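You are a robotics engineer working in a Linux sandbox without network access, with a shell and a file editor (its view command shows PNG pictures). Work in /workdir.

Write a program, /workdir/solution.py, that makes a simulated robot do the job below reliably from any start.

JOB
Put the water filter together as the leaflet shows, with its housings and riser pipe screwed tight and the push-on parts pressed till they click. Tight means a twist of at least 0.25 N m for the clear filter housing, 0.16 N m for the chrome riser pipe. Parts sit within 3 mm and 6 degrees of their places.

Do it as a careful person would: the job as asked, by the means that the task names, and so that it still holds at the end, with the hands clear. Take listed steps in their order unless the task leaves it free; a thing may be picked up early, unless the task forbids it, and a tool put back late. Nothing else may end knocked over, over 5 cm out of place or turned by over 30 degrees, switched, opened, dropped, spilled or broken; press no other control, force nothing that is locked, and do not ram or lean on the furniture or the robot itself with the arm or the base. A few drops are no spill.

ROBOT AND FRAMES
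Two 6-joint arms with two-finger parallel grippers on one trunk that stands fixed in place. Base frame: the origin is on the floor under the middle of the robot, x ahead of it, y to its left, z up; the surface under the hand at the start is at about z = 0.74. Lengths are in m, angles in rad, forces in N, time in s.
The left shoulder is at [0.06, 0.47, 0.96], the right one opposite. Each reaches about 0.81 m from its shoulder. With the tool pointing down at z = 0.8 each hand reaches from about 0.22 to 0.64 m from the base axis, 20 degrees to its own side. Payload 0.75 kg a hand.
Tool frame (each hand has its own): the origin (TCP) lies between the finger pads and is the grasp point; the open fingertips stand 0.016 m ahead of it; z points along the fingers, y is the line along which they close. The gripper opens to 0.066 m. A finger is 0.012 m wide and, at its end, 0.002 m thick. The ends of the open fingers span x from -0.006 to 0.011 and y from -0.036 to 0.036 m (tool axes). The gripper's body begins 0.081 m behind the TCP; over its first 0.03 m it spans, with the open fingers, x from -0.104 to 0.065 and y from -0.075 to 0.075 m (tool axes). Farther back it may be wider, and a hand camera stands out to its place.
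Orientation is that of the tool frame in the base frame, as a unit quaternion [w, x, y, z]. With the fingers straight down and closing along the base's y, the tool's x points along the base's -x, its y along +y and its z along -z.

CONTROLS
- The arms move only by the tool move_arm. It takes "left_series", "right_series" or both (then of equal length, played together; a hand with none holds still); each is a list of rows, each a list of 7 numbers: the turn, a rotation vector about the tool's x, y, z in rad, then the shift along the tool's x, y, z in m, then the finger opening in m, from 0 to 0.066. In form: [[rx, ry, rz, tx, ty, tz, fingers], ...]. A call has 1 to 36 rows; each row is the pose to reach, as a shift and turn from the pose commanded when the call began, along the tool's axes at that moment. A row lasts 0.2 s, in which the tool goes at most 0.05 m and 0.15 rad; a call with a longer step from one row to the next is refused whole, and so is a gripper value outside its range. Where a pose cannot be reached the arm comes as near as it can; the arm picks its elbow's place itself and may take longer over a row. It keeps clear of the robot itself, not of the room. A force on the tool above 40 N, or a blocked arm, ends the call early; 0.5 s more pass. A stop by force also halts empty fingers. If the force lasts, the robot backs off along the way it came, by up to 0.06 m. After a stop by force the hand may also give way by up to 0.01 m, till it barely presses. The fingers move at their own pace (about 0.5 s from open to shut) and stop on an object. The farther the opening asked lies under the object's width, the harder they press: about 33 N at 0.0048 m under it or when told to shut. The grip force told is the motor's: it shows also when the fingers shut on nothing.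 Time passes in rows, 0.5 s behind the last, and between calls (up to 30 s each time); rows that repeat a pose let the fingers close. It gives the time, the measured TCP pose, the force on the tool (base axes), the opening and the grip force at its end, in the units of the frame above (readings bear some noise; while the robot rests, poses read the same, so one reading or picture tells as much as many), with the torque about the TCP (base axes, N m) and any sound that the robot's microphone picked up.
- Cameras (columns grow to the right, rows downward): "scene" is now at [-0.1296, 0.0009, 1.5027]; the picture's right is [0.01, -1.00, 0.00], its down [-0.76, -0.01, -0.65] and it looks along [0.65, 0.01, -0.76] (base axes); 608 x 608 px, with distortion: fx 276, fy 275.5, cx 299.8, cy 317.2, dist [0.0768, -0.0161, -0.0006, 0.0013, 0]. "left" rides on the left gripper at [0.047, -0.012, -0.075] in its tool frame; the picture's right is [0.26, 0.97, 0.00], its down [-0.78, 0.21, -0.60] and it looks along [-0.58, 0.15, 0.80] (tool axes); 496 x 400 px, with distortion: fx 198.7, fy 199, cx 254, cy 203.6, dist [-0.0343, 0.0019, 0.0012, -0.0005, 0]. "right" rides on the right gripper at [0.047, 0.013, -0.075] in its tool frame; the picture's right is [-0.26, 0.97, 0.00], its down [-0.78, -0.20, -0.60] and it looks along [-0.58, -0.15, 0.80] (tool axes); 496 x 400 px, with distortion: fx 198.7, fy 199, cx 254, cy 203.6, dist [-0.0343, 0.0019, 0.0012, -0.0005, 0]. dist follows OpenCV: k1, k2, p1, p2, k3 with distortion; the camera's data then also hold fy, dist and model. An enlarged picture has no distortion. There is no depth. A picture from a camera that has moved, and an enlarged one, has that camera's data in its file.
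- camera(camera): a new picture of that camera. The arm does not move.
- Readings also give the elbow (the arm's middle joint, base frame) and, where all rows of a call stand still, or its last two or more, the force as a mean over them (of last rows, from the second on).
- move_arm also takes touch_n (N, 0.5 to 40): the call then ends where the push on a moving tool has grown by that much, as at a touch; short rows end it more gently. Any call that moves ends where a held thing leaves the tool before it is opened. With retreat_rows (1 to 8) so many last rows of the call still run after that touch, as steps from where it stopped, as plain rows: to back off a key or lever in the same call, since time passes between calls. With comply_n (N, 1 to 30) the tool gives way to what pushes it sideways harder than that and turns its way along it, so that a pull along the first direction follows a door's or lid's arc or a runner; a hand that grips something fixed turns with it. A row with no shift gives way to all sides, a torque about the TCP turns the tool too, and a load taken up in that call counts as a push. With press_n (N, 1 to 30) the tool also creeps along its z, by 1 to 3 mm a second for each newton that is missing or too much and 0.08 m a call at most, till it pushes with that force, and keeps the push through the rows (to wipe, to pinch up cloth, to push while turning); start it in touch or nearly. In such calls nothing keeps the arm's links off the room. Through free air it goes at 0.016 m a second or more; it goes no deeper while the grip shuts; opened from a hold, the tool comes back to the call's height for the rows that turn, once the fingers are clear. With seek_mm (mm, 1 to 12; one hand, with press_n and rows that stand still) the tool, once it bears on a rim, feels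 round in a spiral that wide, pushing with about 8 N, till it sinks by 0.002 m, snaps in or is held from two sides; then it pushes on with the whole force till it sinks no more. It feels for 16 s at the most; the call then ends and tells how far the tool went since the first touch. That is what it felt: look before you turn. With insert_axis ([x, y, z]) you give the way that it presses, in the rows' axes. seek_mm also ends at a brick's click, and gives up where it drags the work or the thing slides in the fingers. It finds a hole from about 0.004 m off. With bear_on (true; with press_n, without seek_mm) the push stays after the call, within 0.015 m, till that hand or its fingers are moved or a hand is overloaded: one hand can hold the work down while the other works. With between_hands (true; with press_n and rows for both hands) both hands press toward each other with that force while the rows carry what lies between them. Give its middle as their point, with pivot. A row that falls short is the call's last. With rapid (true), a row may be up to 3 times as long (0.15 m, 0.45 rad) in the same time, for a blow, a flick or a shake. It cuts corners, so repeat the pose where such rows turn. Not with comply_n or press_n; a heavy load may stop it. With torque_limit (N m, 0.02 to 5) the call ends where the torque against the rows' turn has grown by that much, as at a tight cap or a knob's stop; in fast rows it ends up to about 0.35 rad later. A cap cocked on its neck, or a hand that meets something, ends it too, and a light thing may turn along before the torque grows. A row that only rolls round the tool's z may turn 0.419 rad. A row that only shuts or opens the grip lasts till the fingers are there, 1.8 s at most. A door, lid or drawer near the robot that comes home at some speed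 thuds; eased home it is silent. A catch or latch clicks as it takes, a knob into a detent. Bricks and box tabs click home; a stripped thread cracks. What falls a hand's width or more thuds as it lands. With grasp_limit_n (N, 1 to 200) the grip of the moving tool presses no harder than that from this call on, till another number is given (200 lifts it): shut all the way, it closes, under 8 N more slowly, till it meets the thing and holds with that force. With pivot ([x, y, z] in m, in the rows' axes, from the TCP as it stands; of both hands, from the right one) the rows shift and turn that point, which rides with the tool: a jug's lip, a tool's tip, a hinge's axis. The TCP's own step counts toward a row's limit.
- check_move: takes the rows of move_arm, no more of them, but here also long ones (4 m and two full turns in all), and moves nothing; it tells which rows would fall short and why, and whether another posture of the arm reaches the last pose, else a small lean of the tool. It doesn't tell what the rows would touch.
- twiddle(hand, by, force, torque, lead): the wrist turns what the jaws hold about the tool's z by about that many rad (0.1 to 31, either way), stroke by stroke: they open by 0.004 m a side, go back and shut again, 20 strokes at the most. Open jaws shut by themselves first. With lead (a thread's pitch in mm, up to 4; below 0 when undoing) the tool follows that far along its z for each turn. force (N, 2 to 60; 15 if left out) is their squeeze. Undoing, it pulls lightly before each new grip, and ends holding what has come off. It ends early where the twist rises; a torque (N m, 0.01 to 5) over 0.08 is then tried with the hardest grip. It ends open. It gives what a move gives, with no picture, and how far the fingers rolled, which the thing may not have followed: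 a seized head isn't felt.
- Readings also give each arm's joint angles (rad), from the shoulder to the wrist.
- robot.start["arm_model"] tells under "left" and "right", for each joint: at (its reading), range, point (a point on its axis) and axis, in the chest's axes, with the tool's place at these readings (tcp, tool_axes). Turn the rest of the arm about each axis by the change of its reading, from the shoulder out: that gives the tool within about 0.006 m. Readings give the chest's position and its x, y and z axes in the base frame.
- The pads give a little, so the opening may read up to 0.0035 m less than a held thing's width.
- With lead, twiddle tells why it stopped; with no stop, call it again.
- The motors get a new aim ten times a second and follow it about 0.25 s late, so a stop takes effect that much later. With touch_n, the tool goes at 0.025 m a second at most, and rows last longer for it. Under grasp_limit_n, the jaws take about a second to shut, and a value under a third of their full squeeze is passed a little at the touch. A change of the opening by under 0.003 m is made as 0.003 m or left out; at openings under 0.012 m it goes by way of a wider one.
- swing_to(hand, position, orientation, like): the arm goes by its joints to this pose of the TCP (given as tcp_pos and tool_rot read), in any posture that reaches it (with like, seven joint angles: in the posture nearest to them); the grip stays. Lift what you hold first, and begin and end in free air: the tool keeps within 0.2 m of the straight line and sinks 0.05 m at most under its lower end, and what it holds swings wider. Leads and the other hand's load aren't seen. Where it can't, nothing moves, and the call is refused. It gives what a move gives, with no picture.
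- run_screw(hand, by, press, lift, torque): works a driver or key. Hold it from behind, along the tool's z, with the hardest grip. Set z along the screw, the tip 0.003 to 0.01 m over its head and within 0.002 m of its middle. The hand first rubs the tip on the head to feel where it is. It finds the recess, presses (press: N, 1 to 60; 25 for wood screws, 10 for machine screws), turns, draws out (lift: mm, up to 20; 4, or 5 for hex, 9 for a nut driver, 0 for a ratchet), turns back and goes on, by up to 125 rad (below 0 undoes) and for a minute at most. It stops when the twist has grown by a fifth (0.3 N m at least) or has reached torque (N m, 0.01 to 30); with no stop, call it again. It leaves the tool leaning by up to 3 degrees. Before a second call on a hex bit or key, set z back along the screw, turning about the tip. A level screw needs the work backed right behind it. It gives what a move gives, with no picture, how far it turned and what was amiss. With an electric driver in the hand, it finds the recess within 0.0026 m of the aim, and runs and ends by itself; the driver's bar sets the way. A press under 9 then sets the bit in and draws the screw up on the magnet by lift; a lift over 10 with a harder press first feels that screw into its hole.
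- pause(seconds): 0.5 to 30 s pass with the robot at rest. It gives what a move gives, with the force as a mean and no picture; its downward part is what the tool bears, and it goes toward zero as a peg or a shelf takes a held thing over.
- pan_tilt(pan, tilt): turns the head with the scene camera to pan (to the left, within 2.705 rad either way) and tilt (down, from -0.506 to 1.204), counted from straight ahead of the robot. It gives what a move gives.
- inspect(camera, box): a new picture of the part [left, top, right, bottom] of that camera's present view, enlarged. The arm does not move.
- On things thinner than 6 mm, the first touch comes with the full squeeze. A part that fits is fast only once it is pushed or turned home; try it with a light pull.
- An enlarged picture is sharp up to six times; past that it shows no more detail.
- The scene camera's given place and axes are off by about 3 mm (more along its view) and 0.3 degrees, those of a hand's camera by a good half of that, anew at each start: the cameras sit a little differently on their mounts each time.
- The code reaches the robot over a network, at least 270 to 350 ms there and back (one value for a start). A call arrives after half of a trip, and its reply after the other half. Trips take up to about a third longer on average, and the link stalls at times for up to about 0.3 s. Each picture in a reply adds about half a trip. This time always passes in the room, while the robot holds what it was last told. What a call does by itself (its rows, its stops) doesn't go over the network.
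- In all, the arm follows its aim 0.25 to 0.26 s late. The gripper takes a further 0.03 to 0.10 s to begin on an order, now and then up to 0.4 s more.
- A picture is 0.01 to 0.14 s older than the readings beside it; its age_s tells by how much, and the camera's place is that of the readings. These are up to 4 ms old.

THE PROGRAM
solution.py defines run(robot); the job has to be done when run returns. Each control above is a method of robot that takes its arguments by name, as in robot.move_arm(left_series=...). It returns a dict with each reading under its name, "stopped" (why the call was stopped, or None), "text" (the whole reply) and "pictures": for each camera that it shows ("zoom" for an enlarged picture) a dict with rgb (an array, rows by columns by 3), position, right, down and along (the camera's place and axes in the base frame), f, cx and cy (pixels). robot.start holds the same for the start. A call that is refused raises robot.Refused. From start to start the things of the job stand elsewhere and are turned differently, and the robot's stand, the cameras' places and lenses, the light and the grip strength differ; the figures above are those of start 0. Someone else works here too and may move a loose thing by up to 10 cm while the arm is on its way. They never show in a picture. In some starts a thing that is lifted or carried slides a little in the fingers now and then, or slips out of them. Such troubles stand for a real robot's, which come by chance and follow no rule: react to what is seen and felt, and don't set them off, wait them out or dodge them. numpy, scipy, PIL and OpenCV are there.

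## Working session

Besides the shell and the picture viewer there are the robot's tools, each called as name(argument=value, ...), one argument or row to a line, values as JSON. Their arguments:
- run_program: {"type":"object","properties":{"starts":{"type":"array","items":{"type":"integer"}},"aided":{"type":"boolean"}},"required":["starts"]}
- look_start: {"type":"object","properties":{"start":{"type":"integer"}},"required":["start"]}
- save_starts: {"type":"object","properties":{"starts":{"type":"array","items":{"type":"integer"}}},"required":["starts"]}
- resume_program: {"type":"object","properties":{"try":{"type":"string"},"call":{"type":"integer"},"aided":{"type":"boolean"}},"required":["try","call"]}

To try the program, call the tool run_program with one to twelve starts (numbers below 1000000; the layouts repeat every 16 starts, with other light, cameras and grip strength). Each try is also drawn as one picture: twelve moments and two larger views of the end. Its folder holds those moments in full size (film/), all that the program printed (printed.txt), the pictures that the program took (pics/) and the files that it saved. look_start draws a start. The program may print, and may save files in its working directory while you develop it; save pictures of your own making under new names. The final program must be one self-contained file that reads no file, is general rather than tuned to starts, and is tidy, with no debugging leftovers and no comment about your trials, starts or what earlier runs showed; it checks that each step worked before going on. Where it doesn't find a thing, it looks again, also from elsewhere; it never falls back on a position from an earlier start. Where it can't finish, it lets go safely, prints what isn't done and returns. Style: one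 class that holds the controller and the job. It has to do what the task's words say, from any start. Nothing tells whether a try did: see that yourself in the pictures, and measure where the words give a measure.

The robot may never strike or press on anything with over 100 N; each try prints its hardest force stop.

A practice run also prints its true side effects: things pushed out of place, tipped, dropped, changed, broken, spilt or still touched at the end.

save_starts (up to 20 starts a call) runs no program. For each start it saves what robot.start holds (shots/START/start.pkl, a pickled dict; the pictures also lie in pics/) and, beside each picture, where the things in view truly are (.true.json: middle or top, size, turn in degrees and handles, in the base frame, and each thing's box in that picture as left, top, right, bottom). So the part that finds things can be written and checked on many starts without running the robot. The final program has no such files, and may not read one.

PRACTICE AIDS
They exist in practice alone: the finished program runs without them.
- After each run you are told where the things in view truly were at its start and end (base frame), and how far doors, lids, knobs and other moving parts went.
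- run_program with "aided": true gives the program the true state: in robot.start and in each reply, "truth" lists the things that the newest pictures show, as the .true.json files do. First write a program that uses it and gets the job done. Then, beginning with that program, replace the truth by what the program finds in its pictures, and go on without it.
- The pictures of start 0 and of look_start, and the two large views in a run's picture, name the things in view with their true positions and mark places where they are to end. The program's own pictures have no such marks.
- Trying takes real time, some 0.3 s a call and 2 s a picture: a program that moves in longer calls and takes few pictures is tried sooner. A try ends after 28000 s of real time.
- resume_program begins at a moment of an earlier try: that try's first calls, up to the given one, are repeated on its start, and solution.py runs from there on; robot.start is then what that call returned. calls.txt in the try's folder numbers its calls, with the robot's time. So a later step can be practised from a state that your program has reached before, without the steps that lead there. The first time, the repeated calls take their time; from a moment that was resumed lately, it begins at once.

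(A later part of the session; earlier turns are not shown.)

run_program(
  starts=[1,17,33],
  aided=true,
)

```text
start 1: the program ran to its end; ended at 669 s after 337 calls; force stops 0; side effects: none; picture: runs/069_start1/film.png
truly, at the start (base frame, m): white filter base middle [0.467, -0.016, 0.764], turned -135.0 degrees; red seal ring middle [0.321, 0.396, 0.757], turned 83.0 degrees; white sediment cartridge middle [0.503, -0.252, 0.788], turned 8.0 degrees; red seal ring middle [0.312, 0.318, 0.757], turned 83.0 degrees; black carbon cartridge middle [0.521, -0.413, 0.788], turned 126.0 degrees; red seal ring middle [0.303, 0.241, 0.757], turned 83.0 degrees; green mineral cartridge middle [0.568, -0.279, 0.78], turned 73.0 degrees; clear filter housing middle [0.45, 0.381, 0.793], turned 83.0 degrees; clear filter housing middle [0.441, 0.303, 0.793], turned 83.0 degrees; clear filter housing middle [0.432, 0.226, 0.793], turned 83.0 degrees; chrome riser pipe middle [0.281, -0.374, 0.759], turned 74.0 degrees; chrome swivel spout middle [0.316, -0.474, 0.749], turned 27.0 degrees; blue tap knob middle [0.442, -0.231, 0.756], turned -51.0 degrees; orange hose connector middle [0.426, -0.477, 0.749], turned 134.0 degrees; green housing board middle [0.382, 0.31, 0.747], turned -97.0 degrees; beige cartridge board middle [0.399, -0.324, 0.751], turned -91.0 degrees
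truly, at the end (base frame, m): white filter base middle [0.466, -0.017, 0.764], turned -135.0 degrees; red seal ring middle [0.321, 0.396, 0.757], turned 83.0 degrees; white sediment cartridge middle [0.503, -0.252, 0.788], turned 8.0 degrees; red seal ring middle [0.312, 0.318, 0.757], turned 83.0 degrees; black carbon cartridge middle [0.521, -0.413, 0.788], turned 126.0 degrees; red seal ring middle [0.303, 0.241, 0.757], turned 83.0 degrees; green mineral cartridge middle [0.568, -0.279, 0.78], turned 73.0 degrees; clear filter housing middle [0.45, 0.381, 0.793], turned 83.0 degrees; clear filter housing middle [0.441, 0.303, 0.793], turned 83.0 degrees; clear filter housing middle [0.432, 0.226, 0.793], turned 83.0 degrees; chrome riser pipe middle [0.369, -0.115, 0.814], turned -36.0 degrees; chrome swivel spout middle [0.352, -0.098, 0.865], turned -135.0 degrees; blue tap knob middle [0.369, -0.115, 0.882], turned -95.0 degrees; orange hose connector middle [0.426, -0.477, 0.749], turned 134.0 degrees
Trying again: forced drop on the seat.
The water filter is assembled.

start 17: the program ran to its end; ended at 787 s after 390 calls; force stops 0; side effects: none; picture: runs/069_start17/film.png
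truly, at the start (base frame, m): white filter base middle [0.467, -0.016, 0.764], turned -135.0 degrees; red seal ring middle [0.321, 0.396, 0.757], turned 83.0 degrees; white sediment cartridge middle [0.503, -0.252, 0.788], turned 8.0 degrees; red seal ring middle [0.312, 0.318, 0.757], turned 83.0 degrees; black carbon cartridge middle [0.521, -0.413, 0.788], turned 126.0 degrees; red seal ring middle [0.303, 0.241, 0.757], turned 83.0 degrees; green mineral cartridge middle [0.568, -0.279, 0.78], turned 73.0 degrees; clear filter housing middle [0.45, 0.381, 0.793], turned 83.0 degrees; clear filter housing middle [0.441, 0.303, 0.793], turned 83.0 degrees; clear filter housing middle [0.432, 0.226, 0.793], turned 83.0 degrees; chrome riser pipe middle [0.281, -0.374, 0.759], turned 74.0 degrees; chrome swivel spout middle [0.316, -0.474, 0.749], turned 27.0 degrees; blue tap knob middle [0.442, -0.231, 0.756], turned -51.0 degrees; orange hose connector middle [0.426, -0.477, 0.749], turned 134.0 degrees; green housing board middle [0.382, 0.31, 0.747], turned -97.0 degrees; beige cartridge board middle [0.399, -0.324, 0.751], turned -91.0 degrees
truly, at the end (base frame, m): white filter base middle [0.466, -0.018, 0.764], turned -135.0 degrees; red seal ring middle [0.321, 0.396, 0.757], turned 83.0 degrees; white sediment cartridge middle [0.503, -0.252, 0.788], turned 8.0 degrees; red seal ring middle [0.312, 0.318, 0.757], turned 83.0 degrees; black carbon cartridge middle [0.521, -0.413, 0.788], turned 126.0 degrees; red seal ring middle [0.303, 0.241, 0.757], turned 83.0 degrees; green mineral cartridge middle [0.568, -0.279, 0.78], turned 73.0 degrees; clear filter housing middle [0.45, 0.381, 0.793], turned 83.0 degrees; clear filter housing middle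 [0.441, 0.303, 0.793], turned 83.0 degrees; clear filter housing middle [0.432, 0.226, 0.793], turned 83.0 degrees; chrome riser pipe middle [0.369, -0.116, 0.814], turned -53.0 degrees; chrome swivel spout middle [0.354, -0.097, 0.865], turned -142.0 degrees; blue tap knob middle [0.369, -0.116, 0.882], turned -94.0 degrees; orange hose connector middle [0.426, -0.477, 0.749], turned 134.0 degrees
Trying again: the spout isn't on its seat.
The spout has clicked on askew, and can't be turned any more.
The water filter is assembled.

start 33: the program ran to its end; ended at 714 s after 333 calls; force stops 0; side effects: none; picture: runs/069_start33/film.png
truly, at the start (base frame, m): white filter base middle [0.467, -0.016, 0.764], turned -135.0 degrees; red seal ring middle [0.321, 0.396, 0.757], turned 83.0 degrees; white sediment cartridge middle [0.503, -0.252, 0.788], turned 8.0 degrees; red seal ring middle [0.312, 0.318, 0.757], turned 83.0 degrees; black carbon cartridge middle [0.521, -0.413, 0.788], turned 126.0 degrees; red seal ring middle [0.303, 0.241, 0.757], turned 83.0 degrees; green mineral cartridge middle [0.568, -0.279, 0.78], turned 73.0 degrees; clear filter housing middle [0.45, 0.381, 0.793], turned 83.0 degrees; clear filter housing middle [0.441, 0.303, 0.793], turned 83.0 degrees; clear filter housing middle [0.432, 0.226, 0.793], turned 83.0 degrees; chrome riser pipe middle [0.281, -0.374, 0.759], turned 74.0 degrees; chrome swivel spout middle [0.316, -0.474, 0.749], turned 27.0 degrees; blue tap knob middle [0.442, -0.231, 0.756], turned -51.0 degrees; orange hose connector middle [0.426, -0.477, 0.749], turned 134.0 degrees; green housing board middle [0.382, 0.31, 0.747], turned -97.0 degrees; beige cartridge board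 middle [0.399, -0.324, 0.751], turned -91.0 degrees
truly, at the end (base frame, m): white filter base middle [0.467, -0.017, 0.764], turned -135.0 degrees; red seal ring middle [0.321, 0.396, 0.757], turned 83.0 degrees; white sediment cartridge middle [0.503, -0.252, 0.788], turned 8.0 degrees; red seal ring middle [0.312, 0.318, 0.757], turned 83.0 degrees; black carbon cartridge middle [0.521, -0.413, 0.788], turned 126.0 degrees; red seal ring middle [0.303, 0.241, 0.757], turned 83.0 degrees; green mineral cartridge middle [0.568, -0.279, 0.78], turned 73.0 degrees; clear filter housing middle [0.45, 0.381, 0.793], turned 83.0 degrees; clear filter housing middle [0.441, 0.303, 0.793], turned 83.0 degrees; clear filter housing middle [0.432, 0.226, 0.793], turned 83.0 degrees; chrome riser pipe middle [0.37, -0.115, 0.814], turned -49.0 degrees; chrome swivel spout middle [0.353, -0.097, 0.865], turned -136.0 degrees; blue tap knob middle [0.37, -0.115, 0.882], turned -94.0 degrees; orange hose connector middle [0.426, -0.477, 0.749], turned 134.0 degrees
Trying again: forced drop on the seat.
The water filter is assembled.
```

```bash
cd /workdir; for s in 1 17 33; do echo == $s; grep -E "CASE|search_seat|SEAT|MISHAP|PLAN|HEARD|CRASH|push_home|END" runs/069_start$s/log.txt | cut -c1-150 | tail -26; done; cat prog/b_shapes.py | sed -n 1,152p; sed -n '/^RESTS/,/^$/p' prog/*.py; sed -n '/^def locate(/,$p' prog/d_survey.py
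```

```text
== 1
   0    0.0  CASE 2
  74  166.4  PLAN riser 0.138 right 1.7 lean1.2d az0.0 z56 spin -1.57  0.4s
 106  216.1   SEAT 1 (array([138.3,   0.1,  36.2]), np.float64(0.5560196369430204))
 195  423.9   SEAT 1 (array([138.5,   0.4,  30.2]), np.float64(0.40263182953548127))
 195  423.9  PLAN spout 0.138 right 2.4 lean1.0d az-2.6 z28 spin 0.00  0.8s
 222  483.0    HEARD snap
 229  488.6   SEAT 1 (array([138. ,  -0.3, 106.1]), np.float64(0.83935842374631))
 229  488.6  PLAN knob 0.138 right 1.0 lean0.4d az-0.5 z21 spin 1.57  0.3s
 256  532.6   MISHAP forced drop on the seat
 310  619.0   search_seat knob knob
 313  619.0    SEAT 1 (array([137.8,   0.3, 135.2]), np.float64(0.2849295489098833))
 316  619.0   SEAT 1 (array([137.8,   0.2, 135.2]), np.float64(0.3051123537417415))
 316  619.0   push_home knob
 325  647.5    HEARD snap
 332  652.9   SEAT 1 (array([137.9,   0.3, 134.3]), np.float64(0.23759143179684183))
 337  668.7  END cpu 137 mem 245 undone []
== 17
   0    0.0  CASE 0
  68  142.8  PLAN riser 0.138 right 2.2 lean1.2d az0.0 z57 spin -1.57  0.4s
 102  198.8   SEAT 1 (array([138. ,   0.4,  36.2]), np.float64(0.5588067113492953))
 201  420.0   SEAT 1 (array([138.2,   0. ,  30.3]), np.float64(0.030932244900328757))
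 201  420.0  PLAN spout 0.138 right 4.6 lean1.0d az-2.9 z16 spin 0.00  0.8s
 235  482.1   SEAT 1 (array([137.4,  -0.4, 107.4]), np.float64(1.8425372751166127))
 235  482.1   MISHAP the spout isn't on its seat
 250  509.8    SEAT 1 (array([137.3,  -0.7, 107.5]), np.float64(2.0661775317455633))
 287  601.7   search_seat spout spout
 292  623.3    SEAT 1 (array([137.3,  -0.5, 107.1]), np.float64(1.7661386214793753))
 294  623.3    SEAT 4 (array([137.7,   0.2, 107.6]), np.float64(4.301927194561458))
 294  623.3  PLAN spout 0.138 right 0.2 lean0.0d az1.8 z24 spin 0.00  0.5s
 334  693.9   SEAT 1 (array([138.1,  -0.2, 107.5]), np.float64(3.2754388254770115))
 334  693.9   push_home spout
 347  714.6    HEARD snap
 354  720.1   SEAT 1 (array([138. ,   0.1, 105.9]), np.float64(0.9928872012884168))
 354  720.1  PLAN knob 0.138 right 1.0 lean0.4d az-0.5 z21 spin 1.57  0.3s
 381  766.6    HEARD snap
 388  772.1   SEAT 1 (array([138. ,   0.8, 133.7]), np.float64(0.272592751362815))
 390  787.0  END cpu 172 mem 249 undone []
== 33
   0    0.0  CASE 1
  74  156.7  PLAN riser 0.138 right 1.3 lean1.2d az0.0 z56 spin -1.57  0.4s
 110  211.3   SEAT 1 (array([138.1,   0.7,  36.2]), np.float64(0.7845493506765541))
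 189  409.4   SEAT 1 (array([138. ,   0.3,  32. ]), np.float64(0.7255330114250702))
 189  409.4  PLAN spout 0.138 right 2.8 lean1.0d az-2.6 z28 spin 0.00  0.8s
 221  472.9   MISHAP forced drop on the seat
 272  603.9   search_seat spout spout
 275  603.9    SEAT 1 (array([138.9,  -0.7, 107.5]), np.float64(2.9015405359355433))
 278  603.9   SEAT 1 (array([138.8,  -0.5, 107.4]), np.float64(3.1868189544536127))
 278  603.9   push_home spout
 291  645.8    HEARD snap
 298  651.3   SEAT 1 (array([137.9,  -0.3, 106.1]), np.float64(1.3059022980071349))
 298  651.3  PLAN knob 0.138 right 1.4 lean0.4d az-0.5 z21 spin 1.57  0.3s
 324  697.1    HEARD snap
 331  702.6   SEAT 1 (array([137.8,   0.2, 134.3]), np.float64(0.21230624160371445))
 333  714.1  END cpu 181 mem 243 undone []


# ---------------------------------------------------------------- shapes

QUARTERS = (np.arange(4) + 0.5) / 4
RAY = np.r_[np.arange(1, 8), np.geomspace(8, 130, 22)][:, None, None] / 1000


def circle(angle):
    return np.stack([np.cos(angle), np.sin(angle), 0 * angle], -1)


def lathe(profile, colour=None, creases=(), place=np.eye(4)):
    """A turned piece. profile: radius and height in mm, from its foot round the outside to its top."""
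    corners = np.array(profile, float) / 1000
    sides = np.diff(corners, axis=0)
    foot = corners[:, 1].min() - 0.001
    section = np.zeros((int((corners[:, 1].max() - foot) * 4000) + 5, int(corners[:, 0].max() * 4000) + 5), np.uint8)
    cv2.fillPoly(section, [np.round((corners - [0, foot]) * 4000).astype(np.int32)], 1)
    skin = [r * circle(np.linspace(0, 2 * PI, int(r * 3500) + 2)) + z * UP
            for a, b in zip(corners, corners[1:]) for r, z in np.linspace(a, b, int(norm(b - a) / 0.0018) + 2)]
    return SimpleNamespace(corners=corners, lengths=norm(sides), normals=unit(sides[:, ::-1] * [1, -1]), foot=foot,
                           section=cv2.erode(section, np.ones((3, 3))) > 0, creases=creases, colour=colour,
                           place=place, skin=np.concatenate(skin), outline=lathe_outline)


def slab(half_x, half_y, height, radius=0, colour=None, place=np.eye(4)):
    """The top of a box whose edges are rounded by radius (mm)."""
    size = np.array([half_x, half_y, height, radius]) / 1000
    skin = grid(*[np.linspace(-half, half, int(half / 0.001) + 2) for half in size[:2]], [size[2]])
    return SimpleNamespace(size=size, section=None, colour=colour, place=place, skin=skin, outline=slab_outline)


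def moved(piece, T):
    return SimpleNamespace(**{**vars(piece), "place": T @ piece.place})


def shape(*pieces, extras=()):
    """Pieces are seen and solid; extras are only solid."""
    skins = [apply(piece.place, piece.skin) for piece in (*pieces, *extras)]
    skin = np.concatenate(skins).astype(np.float32)
    painted = np.concatenate([points for piece, points in zip(pieces, skins) if piece.colour])
    _, spread = np.unique(np.round(skin / 0.005).astype(int) @ [1, 1000, 1000000], return_index=True)
    centre = (skin.min(0) + skin.max(0)).astype(float) / 2
    return SimpleNamespace(pieces=pieces, skin=skin, hull=skin[spread], foot=skins[0], colour=pieces[0].colour,
                           painted=np.random.default_rng(0).permutation(painted)[:240], centre=centre,
                           radius=norm(skin - centre).max())


def lathe_outline(piece, eye):
    """Short runs of four points along the edges: points, tangents, outward directions, is it a contour."""
    corners, normals, runs = piece.corners, piece.normals, []
    for k in range(1, len(corners) - 1):
        count = max(8, round(corners[k, 0] * 2 * PI / 0.006))
        out = circle((np.arange(count)[:, None] + QUARTERS) * 2 * PI / count)
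        points = corners[k, 0] * out + corners[k, 1] * UP
        view = eye - points.mean(1)
        before, after = (r * (out.mean(1) * view).sum(1) + z * view[:, 2] for r, z in normals[k - 1:k + 1])
        convex = normals[k - 1, 0] * normals[k, 1] > normals[k - 1, 1] * normals[k, 0]
        contour = (before * after < 0) & convex
        seen = contour | ((before > 0) & (after > 0) & (k in piece.creases))
        r, z = normals[k - 1] + normals[k]
        tangent = out[..., [1, 0, 2]] * [-1, 1, 0]
        runs.append((points[seen], tangent[seen], (r * out + z * UP)[seen], contour[seen]))
    for k, (r, z) in enumerate(normals):
        count = round(piece.lengths[k] / 0.005)
        graze = (corners[k, 0] - z * (eye[2] - corners[k, 1]) / max(r, 0.3)) / max(norm(eye[:2]), 1e-6)
        if count and r > 0.3 and abs(graze) < 0.98:
            steps = ((np.arange(count)[:, None] + QUARTERS) / count)[..., None]
            along = corners[k] + steps * (corners[k + 1] - corners[k])
            for out in circle(bearing(eye) + np.arccos(graze) * np.array([-1, 1])):
                points = along[..., :1] * out + along[..., 1:] * UP
                runs.append((points, 0 * points + r * UP - z * out, 0 * points + r * out + z * UP, np.ones(count, bool)))
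    return runs


def slab_outline(piece, eye):
    half_x, half_y, height, radius = piece.size
    runs = []
    for k, out in enumerate(circle(np.arange(4) * PI / 2)):
        half, reach = (half_x, half_y) if k % 2 else (half_y, half_x)
        along, count = np.cross(UP, out), int(half / 0.0032)
        middle = out * (reach - radius) + (height - radius) * UP
        view = eye - middle - along * ((eye - middle) @ along)
        across = unit(np.cross(along, view))
        graze = radius / norm(view) * unit(view) + across * np.sign(across @ out)
        if graze[2] > 0 or radius == 0:
            steps = ((np.arange(count)[:, None] + QUARTERS) / count * 2 - 1)[..., None]
            points = middle + radius * graze + along * steps * (half - 0.005)
            runs.append((points, 0 * points + along, 0 * points + graze, np.ones(count, bool)))
    return runs


def within(thing, points):
    """Which points, given in the shape's frame, lie in its turned pieces."""
    hit = np.zeros(points.shape[:-1], bool)
    for piece in thing.pieces:
        if piece.section is not None:
            local = apply(inv(piece.place), points)
            rows, columns = piece.section.shape
            hit |= piece.section[np.clip(np.rint((local[..., 2] - piece.foot) * 4000).astype(int), 0, rows - 1),
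                                 np.minimum(np.rint(norm(local[..., :2]) * 4000).astype(int), columns - 1)]
    return hit


def facing(thing, points, eye):
    return ~within(thing, points + RAY * unit(eye - points)).any(0)


def outline(thing, eye):
    runs = []
    for piece in thing.pieces:
        R = piece.place[:3, :3].T
        runs += [(points @ R + piece.place[:3, 3], tangents @ R, outward @ R, contour)
                 for points, tangents, outward, contour in piece.outline(piece, apply(inv(piece.place), eye))]
    runs = [np.concatenate(column) for column in zip(*runs)]
    seen = facing(thing, runs[0][:, 1:3].mean(1), eye)
    return [column[seen] for column in runs]


BOSS = [(0, 31), (21.3, 31), (21.3, 42), (19, 43.8), (17.16, 43.8), (17.16, 32), (4.96, 32), (4.96, 46), (3, 48), (0, 48)]
BOSS_X, SOCKET_X, STUD_X = (-0.078, 0.0, 0.078), -0.136, 0.138
BASE = shape(slab(158, 45.22, 32.1, 7.7, "white"),
             *[lathe(BOSS, None, (4, 7), at(x)) for x in BOSS_X],
             lathe([(0, 31), (9.9, 31), (9.9, 44), (6.5, 44), (4.42, 42.2), (4.42, 33), (0, 33)], None, (4,), at(SOCKET_X)),
             lathe([(0, 31), (5.1, 31), (5.1, 40), (3.5, 41.7), (0, 41.7)], None, (), at(STUD_X)))
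BOARD_RIM = [slab(150, 1.5, 11, place=at(y=y)) for y in (-0.1185, 0.1185)] + \
            [slab(1.5, 120, 11, place=at(x)) for x in (-0.1485, 0.1485)]
GREEN_BOARD = shape(slab(150, 120, 8, 0, "mint"), *[slab(2, 110, 15, place=at(x)) for x in (-0.085, -0.055)], extras=BOARD_RIM)
BEIGE_BOARD = shape(slab(150, 120, 8, 0, "beige"),
                    lathe([(0, 8), (5, 8), (5, 17), (4, 18), (0, 18)], None, (3,), at(-0.01, -0.06)),
                    lathe([(0, 8), (9, 8), (9, 22), (4.5, 22), (4.5, 9), (0, 9)], None, (2, 3), at(-0.1, 0.07)), extras=BOARD_RIM)
LEAFLET = shape(slab(153, 210, 2, 0, "white", ry(-PI / 3) @ at(0.153)), extras=[slab(97, 210, 3, place=at(0.097))])


def cartridge(colour):
    return shape(lathe([(5.2, 0), (15, 0), (15, 6), (14.3, 6.5), (14.3, 73.5), (15, 74), (15, 80), (7, 80), (5.2, 78),
                        (5.2, 0)], colour, (6, 7)))


# In the order in which they are looked for: the plainest colours first.
SHAPES = {
    "ring": shape(lathe([(22.5, 0.1), (22.6, 0), (26.5, 0), (26.5, 4), (22.5, 4), (22.5, 0.1), (22.6, 0)], "red")),
    "housing": shape(lathe([(21.6, 0), (26.7, 0), (26.7, 20), (25.4, 20), (21.6, 20), (21.6, 0), (26.7, 0)], "blue", (2,)),
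                     lathe([(0, 20), (25.4, 20), (25.4, 77.4), (24, 83), (20.4, 87.5), (16, 90.2), (11, 91), (0, 91)])),
    "knob": shape(lathe([(0, 10), (3.7, 10), (3.7, 0), (12.7, 0), (12.7, 12.7), (10.5, 16), (0, 16)], "blue", (2,))),
    "connector": shape(lathe([(0, 12), (9, 12), (9, 27), (8, 28), (4, 28), (4, 32), (4.9, 32), (4.1, 37.2), (4.8, 37.3),
                              (3.5, 43), (0, 43)], "orange", (1,)),
                       lathe([(0, 0), (2.3, 0), (4, 1.8), (4, 12), (0, 12)], "orange")),
    "green": cartridge("green"), "black": cartridge("black"), "white": cartridge("white"),
    "riser": shape(lathe([(0, 0), (13.8, 0), (13.8, 15), (11, 18), (0, 18)], "chrome"),
                   lathe([(0, 18), (7.5, 18), (7.5, 76), (5, 76), (5, 86.3), (3.3, 88), (0, 88)], "chrome")),
RESTS = {
    "ring": [UPRIGHT], "housing": [UPRIGHT, (ry(1.595), 2 * PI, 1)], "connector": [(ry(PI / 2), 2 * PI, 1)],
    **{colour: [UPRIGHT, (ry(PI / 2), PI, 1)] for colour in ("white", "black", "green")},
    "riser": [UPRIGHT, (ry(1.675), 2 * PI, 1)], "knob": [UPRIGHT, (ry(PI), 0, 1), (ry(PI / 2), 2 * PI, 0.9)],
    "spout": [(np.eye(4), 2 * PI, 0.8), (rx(0.15) @ ry(PI / 2), 2 * PI, 1), (rx(0.15) @ ry(-PI / 2), 2 * PI, 1)],
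}

def locate(views, paints, kind, seed, heights):
    """The best resting place for a part whose paint shows near the seed in the first picture: (score, pose)."""
    view, thing, best = views[0], SHAPES[kind], (0.0, None)
    scale = scale_at(view, on_level(view, seed, TABLE + 0.02))
    coarse = max(2, scale * 0.001)
    for turn, span, likely in RESTS[kind]:
        poses, lying = [], at(z=TABLE + 0.008) @ laid(thing, turn)
        for heading in np.arange(0, span + 1e-6, min(0.011 / thing.radius, 0.26)):
            middle = apply(rz(heading) @ lying, thing.painted.mean(0))
            poses.append(at(*(on_level(view, seed, middle[2]) - middle)) @ rz(heading) @ lying)
        guesses, matches = [], search(view, thing, poses, 1.3 * thing.radius * scale, coarse, paints)
        opposite = [match for match in matches if match[1][:3, 2] @ matches[0][1][:3, 2] < -0.8]
        for _, T, shift in matches[:3] + opposite[:2]:
            T = slid(view, thing, T, shift)
            level = set_down(thing, T, heights)
            uneven = np.ptp(heights[cells(apply(level, thing.hull))]) > 0.002
            for U in [level, toppled(thing, level, heights)] if uneven else [level]:
                back = project(view, apply(T, thing.centre)) - project(view, apply(U, thing.centre))
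                guesses.append(slid(view, thing, U, back))
        score, T = best_fit(views, paints, thing, guesses, resting_prior(0.005, 0.004, 0.08))
        best = max(best, ((score + 0.35 * (thing.colour == "chrome")) * likely, T), key=lambda match: match[0])
    return best


SIGHT_LINE = np.r_[np.arange(1.5, 30, 1.5), np.geomspace(30, 500, 45)][:, None, None] / 1000


def blocker(eye, heights, arms, loads):
    """A test for points that the eye can't see behind the map, the arms (links, opening) and their loads."""
    def hides(points):
        probes = points + np.minimum(SIGHT_LINE, norm(eye - points)[:, None] - 0.035) * unit(eye - points)
        hit = probes[..., 2] < heights[cells(probes)] - 0.001
        hit[:2] = False
        for (upper, fore, _, tool), opening in arms:
            hit |= in_gripper(apply(inv(tool), probes), opening, 0.001)
            hit |= (abs(apply(inv(fore), probes) - [0.15, 0, 0]) < [0.2, 0.04, 0.04]).all(-1)
            hit |= (abs(apply(inv(upper), probes) - [0, 0, 0.15]) < [0.06, 0.06, 0.2]).all(-1)
        for load in loads:
            hit |= within(load.shape, apply(inv(load.pose), probes))
        return hit.any(0)
    return hides
```

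```bash
cd /workdir && awk '$1>=201 && $1<=356' runs/069_start17/log.txt | grep -v "locate\|large\|track ring\|track hous\|track white\|track black\|track green\|track conn\|track knob\|sight" | cut -c1-175; echo; awk '$1>=272 && $1<=299' runs/069_start33/log.txt | cut -c1-175
```

```text
 201  420.0    track riser slr q0.40 n146 off [0 0 0] [-0.2 -0.2  0.3] d=[-0.6  0.1  0.3] tilt 0/0 [138.   1.  74.] t0 y81
 201  420.0   SEAT 1 (array([138.2,   0. ,  30.3]), np.float64(0.030932244900328757))
 201  420.0  === ADVANCE spout cpu 60 ([0.466, -0.018, 0.764], -135.0)
 201  420.0  PLAN spout 0.138 right 4.6 lean1.0d az-2.9 z16 spin 0.00  0.8s
 201  420.0  take 
 204  430.3   track spout rs q0.45 n107 off [ 1 -4  0] [-2.  -1.2 -0.1] d=[-2.5 -1.3 -2.4] tilt 89/90 
 209  438.3   closein 4 dFz [ 0.5  0.  -8.8] F [ 4.4 -2.8 -5.3] miss [-0.1  0.1 -0. ]
 210  439.5   grip 0.0225 33.1
 211  441.4  insert right spout 0.0
 218  452.0   track spout slr q0.28 n120 off [ 1  3 29] [-2.  -1.8  1.1] d=[ 3.7  2.8 -1. ] tilt 0/2 [139. -23. 155.] t2 y0
 218  452.0   track spout slr q0.29 n120 off [ 10   3 -12] [-1.  -1.3  1.4] d=[ 3.4  2.5 -0.7] tilt 0/2 [139. -23. 155.] t2 y0
 218  452.0   track spout slr q0.28 n120 off [35 -8 52] [-2.5 -2.6  1.7] d=[ 0.7  0.4 -0.3] tilt 1/2 [139. -23. 155.] t2 y0
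 218  452.0   track spout slr q0.37 n126 off [-29  21  46] [-2.  -2.4  0.7] d=[ 0.2 -0.4 -1.4] tilt 2/2 [139. -23. 155.] t2 y0
 218  452.0   track spout slr q0.40 n126 off [ 1 16  0] [-1.1 -1.5  1.7] d=[-0.  -0.5 -0.4] tilt 1/2 [139. -23. 155.] t2 y0
 218  452.0   track spout slr q0.41 n123 off [ -1  15 -57] [-0.1 -0.5  1.8] d=[-0.  -0.4 -0.3] tilt 1/2 [139. -23. 155.] t2 y0
 218  452.0   track spout slr q0.41 n123 off [  -1   15 -117] [0.8 0.6 1.7] d=[ 0.  -0.4 -0.3] tilt 1/2 [139. -23. 155.] t2 y0
 218  452.0   track spout slr q0.31 n122 off [ -86   44 -126] [0.6 0.8 0.3] d=[-1.1 -1.4 -1.7] tilt 5/2 [139. -23. 155.] t2 y0
 218  452.0   track spout slr q0.31 n124 off [ -29   13 -112] [0.5 0.5 0.6] d=[-2.  -2.9 -1.4] tilt 2/2 [139. -23. 155.] t2 y0
 222  460.8   track spout slr q0.42 n126 off [ -1   6 225] [-4.4 -3.8 -0.5] d=[-0.  -0.3 -0.2] tilt 0/1 [138. -23. 142.] t1 y0
 222  460.8   track spout slr q0.41 n126 off [ -1   7 166] [-3.2 -3.1 -0.5] d=[ 0.  -0.3 -0.3] tilt 0/1 [138. -23. 142.] t1 y0
 222  460.8   track spout slr q0.42 n126 off [ -1   8 107] [-2.1 -2.2 -0.5] d=[-0.  -0.4 -0.3] tilt 0/1 [138. -23. 142.] t1 y0
 222  460.8   track spout slr q0.43 n126 off [-1  7 47] [-1.  -1.3 -0.5] d=[-0.  -0.3 -0.3] tilt 0/1 [138. -23. 142.] t1 y0
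 222  460.8   track spout slr q0.43 n126 off [ -1   7 -12] [ 0.1 -0.3 -0.5] d=[ 0.  -0.4 -0.3] tilt 0/1 [138. -23. 142.] t1 y0
 222  460.8   track spout slr q0.42 n126 off [ -6  13 -71] [ 1.   0.6 -0.5] d=[-0.  -0.4 -0.3] tilt 0/1 [138. -23. 142.] t1 y0
 222  460.8   track spout slr q0.42 n126 off [  -2   12 -128] [ 2.   1.7 -0.5] d=[ 0.  -0.5 -0.3] tilt 0/1 [138. -23. 142.] t1 y0
 222  460.8   track spout slr q0.35 n123 off [ -29   -6 -143] [ 2.5  1.7 -1.6] d=[-0.3 -1.6 -1.3] tilt 1/1 [138. -23. 142.] t1 y0
 222  460.8   track spout slr q0.32 n122 off [ -16   -6 -109] [ 1.5  1.4 -1.2] d=[-2.1 -3.1 -0.9] tilt 0/1 [138. -23. 142.] t1 y0
 228  476.4   press 6 dz [-0.1 -0.8 -1.8] F [-1.6 -2.9  9.2] op 0.0225
 232  482.1  secure spout
 232  482.1   seat_of spout 0.1085 1
 235  482.1    track spout slr q0.25 n181 off [-31   7  17] [-0.1  1.  -1.5] d=[-8.4 -5.   1.3] tilt 1/6 [128. -22. 124.] t6 y-22
 235  482.1   SEAT 1 (array([137.4,  -0.4, 107.4]), np.float64(1.8425372751166127))
 235  482.1   MISHAP the spout isn't on its seat
 235  482.1  recover 
 246  494.4   review spout
 246  494.4    seat_of spout 0.1085 1
 247  494.4     track spout s q0.30 n61 off [  -2   15 -347] [2.7 5.6 5.4] d=[-5.6 -0.4  8.3] tilt 0/6 [128. -22. 124.] t6 y-22
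 250  509.8     track spout sr q0.29 n122 off [-35   4  26] [-0.4  1.2 -1.6] d=[-8.6 -4.8  1.3] tilt 2/6 [128. -22. 124.] t6 y-22
 250  509.8    SEAT 1 (array([137.3,  -0.7, 107.5]), np.float64(2.0661775317455633))
 250  509.8   survey 
 287  601.7   search_seat spout spout
 287  601.7    seat_of spout 0.1085 1
 289  601.7     track spout sr q0.26 n124 off [   2    0 -354] [3.2 5.7 4.7] d=[-5.  -0.2  7.6] tilt 0/6 [128. -22. 124.] t6 y-22
 292  623.3     track spout sr q0.29 n122 off [-30  -2  22] [-0.2  1.  -1.9] d=[-8.5 -5.   0.9] tilt 1/6 [128. -22. 124.] t6 y-22
 292  623.3    SEAT 1 (array([137.3,  -0.5, 107.1]), np.float64(1.7661386214793753))
 292  623.3    seat_of spout 0.1085 4
 294  623.3     track spout sr q0.45 n119 off [ -72  -21 -403] [ 8.2  6.7 -2.7] d=[-0.1  0.7  0.2] tilt 4/6 [128. -22. 124.] t6 y-22
 294  623.3    SEAT 4 (array([137.7,   0.2, 107.6]), np.float64(4.301927194561458))
 294  623.3  === ADVANCE spout cpu 150 ([0.466, -0.018, 0.764], -135.0)
 294  623.3  PLAN spout 0.138 right 0.2 lean0.0d az1.8 z24 spin 0.00  0.5s
 294  623.3  take 
 297  633.2   track spout rs q0.48 n113 off [-10  24  -1] [ 0.5 -1.  -0.4] d=[ 0.4 -0.3 -0.2] tilt 4/6 [128. -22. 124.] t6 y-22
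 304  643.9   closein 4 dFz [ 1.2  0.  -1.8] F [-5.2 -7.1  0.8] miss [ 0.9  0.5 -0.1]
 305  645.1   grip 0.0227 33.4
 306  646.9  insert right spout 0.0
 313  656.3   track spout slr q0.25 n123 off [  2 -15 167] [-2.1 -6.3 -3.6] d=[ 3.3 -3.4 -3.4] tilt 1/3 [139. -24. 153.] t3 y0
 313  656.3   track spout slr q0.23 n130 off [12  0 15] [-0.3 -0.1  1.1] d=[3.9 2.  1.4] tilt 0/3 [139. -24. 153.] t3 y0
 313  656.3   track spout slr q0.23 n130 off [  7   2 -27] [0.6 0.3 0.8] d=[3.7 1.6 1. ] tilt 0/3 [139. -24. 153.] t3 y0
 313  656.3   track spout slr q0.30 n123 off [11  0 60] [ 0.3 -2.4 -1.1] d=[ 2.2 -2.1 -0.9] tilt 0/3 [139. -24. 153.] t3 y0
 313  656.3   track spout slr q0.38 n129 off [ -9 -34  10] [-0.4  0.1 -0.5] d=[ 0.6 -0.5 -0.3] tilt 2/3 [139. -24. 153.] t3 y0
 313  656.3   track spout slr q0.38 n129 off [-11 -36 -47] [ 0.5  1.3 -0.3] d=[ 0.5 -0.4 -0.1] tilt 2/3 [139. -24. 153.] t3 y0
 313  656.3   track spout slr q0.37 n129 off [ -12  -34 -107] [ 1.4  2.4 -0.4] d=[ 0.5 -0.4 -0.2] tilt 2/3 [139. -24. 153.] t3 y0
 313  656.3   track spout slr q0.29 n131 off [ -12  -31 -143] [0.9 4.4 0.9] d=[-1.   0.5  1.1] tilt 2/3 [139. -24. 153.] t3 y0
 313  656.3   track spout slr q0.26 n129 off [ -12  -10 -160] [-0.3  7.1  3.5] d=[-2.9  2.   3.7] tilt 1/3 [139. -24. 153.] t3 y0
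 318  666.4   track spout slr q0.35 n131 off [ -2  -2 224] [-4.3 -3.4  0.5] d=[ 0.1  0.1 -0. ] tilt 0/1 [139. -24. 143.] t1 y0
 318  666.4   track spout slr q0.35 n130 off [  0  -1 163] [-3.  -2.8  0.2] d=[ 0.3 -0.1 -0.2] tilt 0/1 [139. -24. 143.] t1 y0
 318  666.4   track spout slr q0.35 n129 off [  2   1 102] [-1.5 -2.4 -0.1] d=[ 0.6 -0.5 -0.6] tilt 0/1 [139. -24. 143.] t1 y0
 318  666.4   track spout slr q0.36 n131 off [-2 -2 47] [-0.9 -0.9  0.5] d=[ 0.1  0.1 -0. ] tilt 0/1 [139. -24. 143.] t1 y0
 318  666.4   track spout slr q0.35 n131 off [ -1  -4 -13] [0.2 0.  0.4] d=[ 0.2  0.1 -0.1] tilt 0/1 [139. -24. 143.] t1 y0
 318  666.4   track spout slr q0.37 n131 off [ -2  -2 -72] [1.1 1.1 0.5] d=[0.1 0.1 0. ] tilt 0/1 [139. -24. 143.] t1 y0
 318  666.4   track spout slr q0.36 n131 off [   0   -1 -131] [2.1 2.2 0.5] d=[0.1 0.1 0.1] tilt 0/1 [139. -24. 143.] t1 y0
 318  666.4   track spout slr q0.27 n132 off [  12    9 -121] [1.  3.7 1.6] d=[-1.8  0.5  1.1] tilt 0/1 [139. -24. 143.] t1 y0
 318  666.4   track spout slr q0.25 n130 off [   9   14 -169] [2.3 3.4 1.6] d=[-1.3 -1.   1.1] tilt 1/1 [139. -24. 143.] t1 y0
 321  676.8   lower right spout 
 323  680.5    press 4 dz [0.7 0.3 0.6] F [-0.9 -0.7 10. ] op 0.0227
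 324  682.4    press 9 dz [0.7 0.7 0.4] F [-2.4 -1.4 16. ] op 0.0227
 325  684.2    press 14 dz [0.6 0.6 0.4] F [-3.1 -3.1 18.7] op 0.0227
 326  686.1    press 19 dz [ 0.5  0.1 -3.7] F [-3.2 -2.3 18.8] op 0.0225
 327  688.1    press 22 dz [ 0.  -0.2 -6.2] F [-2.4 -3.5 18.3] op 0.0225
 331  693.9  secure spout
 331  693.9   seat_of spout 0.1085 1
 334  693.9    track spout slr q0.43 n166 off [-43 -37 -29] [-0.3  1.4 -2.4] d=[0.4 0.4 0.4] tilt 3/6 [138. -25. 124.] t6 y-2
 334  693.9   SEAT 1 (array([138.1,  -0.2, 107.5]), np.float64(3.2754388254770115))
 334  693.9   push_home spout
 344  709.7    grip 0.0055 32.7
 346  712.8    press 10 dz [1.4 0.2 3.2] F [ 0.6 -0.1 20.2] op 0.0057
 347  714.6    HEARD snap
 347  714.6    press 18 dz [ 0.8 -0.8  0.2] F [-3.1 -4.  27. ] op 0.0057
 351  720.1   seat_of spout 0.1065 1
 354  720.1    track spout slr q0.43 n177 off [  14    9 -133] [ 2.7  1.7 -0.2] d=[ 0.3 -0.2 -0.3] tilt 0/0 [135. -23. 125.] t0 y-6
 354  720.1   SEAT 1 (array([138. ,   0.1, 105.9]), np.float64(0.9928872012884168))
 354  720.1  === ADVANCE knob cpu 167 ([0.466, -0.018, 0.764], -135.0)
 354  720.1  PLAN knob 0.138 right 1.0 lean0.4d az-0.5 z21 spin 1.57  0.3s
 354  720.1  take 

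 272  603.9    locate spout rs 0.68 d=[ 19.1  52.7 -84.1] tilt 90/6
 272  603.9   search_seat spout spout
 272  603.9    seat_of spout 0.1085 1
 275  603.9     track spout slr q0.37 n182 off [-45 -21  -6] [-1.4  0.8 -2.2] d=[ 0.3 -0.1  0.7] tilt 2/6 [139. -25. 124.] t6 y0
 275  603.9    SEAT 1 (array([138.9,  -0.7, 107.5]), np.float64(2.9015405359355433))
 275  603.9  === ADVANCE spout cpu 172 ([0.467, -0.017, 0.764], -135.0)
 275  603.9  secure spout
 275  603.9   seat_of spout 0.1085 1
 278  603.9    track spout slr q0.38 n180 off [-48 -27  -6] [-1.3  0.8 -2.4] d=[ 0.4 -0.1  0.5] tilt 3/6 [139. -25. 124.] t6 y0
 278  603.9   SEAT 1 (array([138.8,  -0.5, 107.4]), np.float64(3.1868189544536127))
 278  603.9   push_home spout
 287  638.9    grip 0.0055 28.6
 289  642.1    press 10 dz [0.9 0.2 5.4] F [-3.7 -3.9 20.1] op 0.0055
 290  644.0    press 18 dz [ 0.6 -0.4  1.3] F [-4.2 -5.4 22.1] op 0.0057
 291  645.8    HEARD snap
 291  645.8    press 24 dz [ 0.7 -2.1 -0.2] F [-6.2 -7.6 32.7] op 0.0057
 295  651.3   seat_of spout 0.1065 1
 298  651.3    track spout slr q0.47 n175 off [ 15  16 -30] [0.7 0.4 0.1] d=[ 0.3 -0.5 -0. ] tilt 1/0 [137. -24. 125.] t0 y0
 298  651.3   SEAT 1 (array([137.9,  -0.3, 106.1]), np.float64(1.3059022980071349))
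 298  651.3  === ADVANCE knob cpu 176 ([0.467, -0.017, 0.764], -135.0)
 298  651.3  PLAN knob 0.138 right 1.4 lean0.4d az-0.5 z21 spin 1.57  0.3s
 298  651.3  take 
```

```bash
cd /workdir && for f in runs/0[3-6]*/log.txt; do if grep -q "secure spout" $f; then echo "$(dirname $f | cut -d/ -f2) $(grep 'PLAN spout' $f | tail -1 | awk '{print $8,$10}') push=$(grep -c 'push_home spout' $f) $(grep -A40 'secure spout' $f | grep 'track spout' | awk '{printf "%s %s | ", $(NF-1), $NF}')"; fi; done; grep -n "def resting_prior" -A6 prog/*.py; grep -n "def best_fit" -A32 prog/d_survey.py
```

```text
038_start6 lean1.4u z18 push=0 t0 y0 | 
040_start0 lean1.0d z28 push=0 t0 y0 | 
040_start1 lean1.0d z28 push=0 t0 y0 | 
040_start4 lean1.0u z23 push=0 t0 y0 | 
040_start7 lean1.0d z16 push=0 t0 y0 | 
040_start8 lean1.0d z14 push=0 t0 y0 | 
041_start10 lean1.0u z23 push=0 t0 y0 | 
041_start11 lean1.2u z19 push=0 t0 y0 | 
041_start12 lean1.0d z26 push=0 t0 y0 | 
041_start13 lean1.0d z28 push=0 t0 y0 | 
041_start14 lean1.0d z14 push=0 t0 y0 | 
041_start15 lean0.0d z28 push=0 t0 y0 | 
041_start2 lean0.4d z25 push=0 t0 y2 | 
041_start3 lean1.0d z28 push=0 t0 y0 | 
041_start5 lean1.0d z16 push=0 t0 y0 | 
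041_start9 lean0.6d z25 push=0 t0 y-2 | 
043_start10 lean1.0u z23 push=0 t0 y59 | t0 y59 | 
047_start32 lean1.0d z14 push=0 t0 y0 | 
047_start33 lean1.0d z14 push=0 t0 y0 | 
047_start34 lean0.4d z25 push=0 t0 y0 | 
047_start36 lean1.0u z23 push=0 t0 y0 | 
047_start37 lean1.0d z16 push=0 t0 y0 | 
047_start38 lean1.4u z18 push=0 t0 y0 | 
047_start39 lean1.2d z13 push=0 t0 y0 | 
047_start40 lean1.2d z26 push=0 t0 y0 | 
047_start42 lean1.0u z23 push=0 t0 y0 | 
047_start45 lean1.0d z28 push=0 t0 y-2 | 
051_start51 lean0.6d z28 push=0 t0 y0 | 
051_start56 lean1.0d z28 push=0 t0 y0 | 
051_start58 lean1.0u z23 push=0 t0 y0 | 
051_start59 lean1.2u z21 push=0 t0 y0 | 
051_start60 lean1.0d z26 push=0 t0 y0 | 
051_start61 lean1.0d z28 push=0 t0 y0 | 
051_start62 lean1.0d z28 push=0 t0 y0 | 
051_start63 lean0.2d z24 push=1 t6 y0 | t0 y2 | 
051_start66 lean0.6d z25 push=0 t0 y0 | 
053_start61 lean1.0d z28 push=0 t0 y0 | 
053_start64 lean1.0d z14 push=0 t0 y0 | 
053_start68 lean1.0u z23 push=0 t0 y0 | 
053_start70 lean1.4u z17 push=1 t6 y-2 | t0 y0 | 
053_start72 lean1.0d z16 push=0 t0 y0 | 
053_start74 lean1.0u z23 push=0 t0 y0 | 
053_start75 lean1.0u z23 push=0 t0 y0 | 
053_start79 lean0.0d z24 push=0 t0 y-2 | 
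053_start82 lean0.6d z25 push=0 t0 y0 | 
062_start64 lean1.0d z28 push=0 t0 y0 | 
065_start51 lean0.6d z28 push=0 t0 y6 | 
066_start51 lean0.6d z28 push=0 t0 y0 | 
069_start1 lean1.0d z28 push=0 t0 y0 | 
069_start17 lean0.0d z24 push=1 t6 y-22 | t6 y-22 | t6 y-22 | t6 y-2 | t0 y-6 | 
069_start33 lean1.0d z28 push=1 t6 y0 | t0 y0 | 
prog/d_survey.py:124:def resting_prior(shift, height, lean, turn=0.15):
prog/d_survey.py-125-    return np.diag([lean, lean, turn, shift, shift, height]) ** 2
prog/d_survey.py-126-
prog/d_survey.py-127-
prog/d_survey.py-128-def slid(view, thing, T, shift):
prog/d_survey.py-129-    """The pose T, moved at its height so that the shape shifts by so many pixels."""
prog/d_survey.py-130-    centre = apply(T, thing.centre)
154:def best_fit(views, paints, thing, poses, prior):
155-    """Of these first guesses, the one that comes to match the pictures best: (score, pose)."""
156-    best = (0.0, None)
157-    for T in poses:
158-        shifts = {k: match_near(view, thing, T, 0.012)[1] if k else np.zeros(2) for k, view in enumerate(views)}
159-        result = max((fit(views, thing, T, prior, None, start) for start in [None, shifts][:len(views)]),
160-                     key=lambda result: result.quality)
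161-        score, shift = match_near(views[0], thing, result.pose, 0.001, paints)
162-        if thing.radius < 0.1:
163-            score -= unexplained(views[0], paints[thing.colour], thing, slid(views[0], thing, result.pose, shift))
164-        for view in views[1:]:
165-            score += 2 * (match_near(view, thing, result.pose, 0.001)[0] - 0.4) / len(views[1:])
166-        best = max(best, (score + 2 * result.quality, result.pose), key=lambda match: match[0])
167-    return best
168-
169-
170-def locate_large(view, paints, thing, span):
171-    """The best place in a plan view for a shape that stands on the table, turned by up to span: (score, pose)."""
172-    found, guesses = [], []
173-    for y in (-0.4, 0, 0.4):
174-        found += search(view, thing, at(0.55, y, TABLE) @ rz(np.arange(-span, span, 0.08)), 300, 6, paints)[:3]
175-    for _, T, shift in sorted(found, key=lambda match: -match[0])[:4]:
176-        T = slid(view, thing, T, shift)
177-        for _, U, shift in search(view, thing, T @ rz(np.arange(-3, 4) * 0.02), 30, 2, paints)[:1]:
178-            guesses.append(slid(view, thing, U, shift))
179-    return best_fit([view], paints, thing, guesses, resting_prior(0.008, 0.001, 0.003))
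180-
181-
182-def locate(views, paints, kind, seed, heights):
183-    """The best resting place for a part whose paint shows near the seed in the first picture: (score, pose)."""
184-    view, thing, best = views[0], SHAPES[kind], (0.0, None)
185-    scale = scale_at(view, on_level(view, seed, TABLE + 0.02))
186-    coarse = max(2, scale * 0.001)
```

```bash
cd /workdir && ls runs/068_start1/ov | grep knob | tr '\n' ' '; python - <<'EOF'
import cv2,numpy as np,glob
fs=['068_start1/ov/0114_loc_knob.jpg','068_start1/ov/0117_knob.jpg','068_start33/ov/0132_loc_knob.jpg','068_start33/ov/0139_knob.jpg','068_start33/ov/0194_loc_knob.jpg','068_start33/ov/0198_knob.jpg']
I=[cv2.imread('/workdir/runs/'+f) for f in fs]
cv2.imwrite('/workdir/tmp/m.png',np.vstack([np.hstack(I[i:i+2]) for i in (0,2,4)]))
EOF
```

```text
0057_loc_knob.jpg 0075_knob.jpg 0088_knob.jpg 0092_knob.jpg 0114_loc_knob.jpg 0117_knob.jpg 0130_knob.jpg 0134_knob.jpg 0148_knob.jpg 0152_knob.jpg 0164_knob.jpg 0167_knob.jpg 0169_loc_knob.jpg 0174_knob.jpg 0186_knob.jpg 0191_knob.jpg 0205_knob.jpg 0209_knob.jpg 
```

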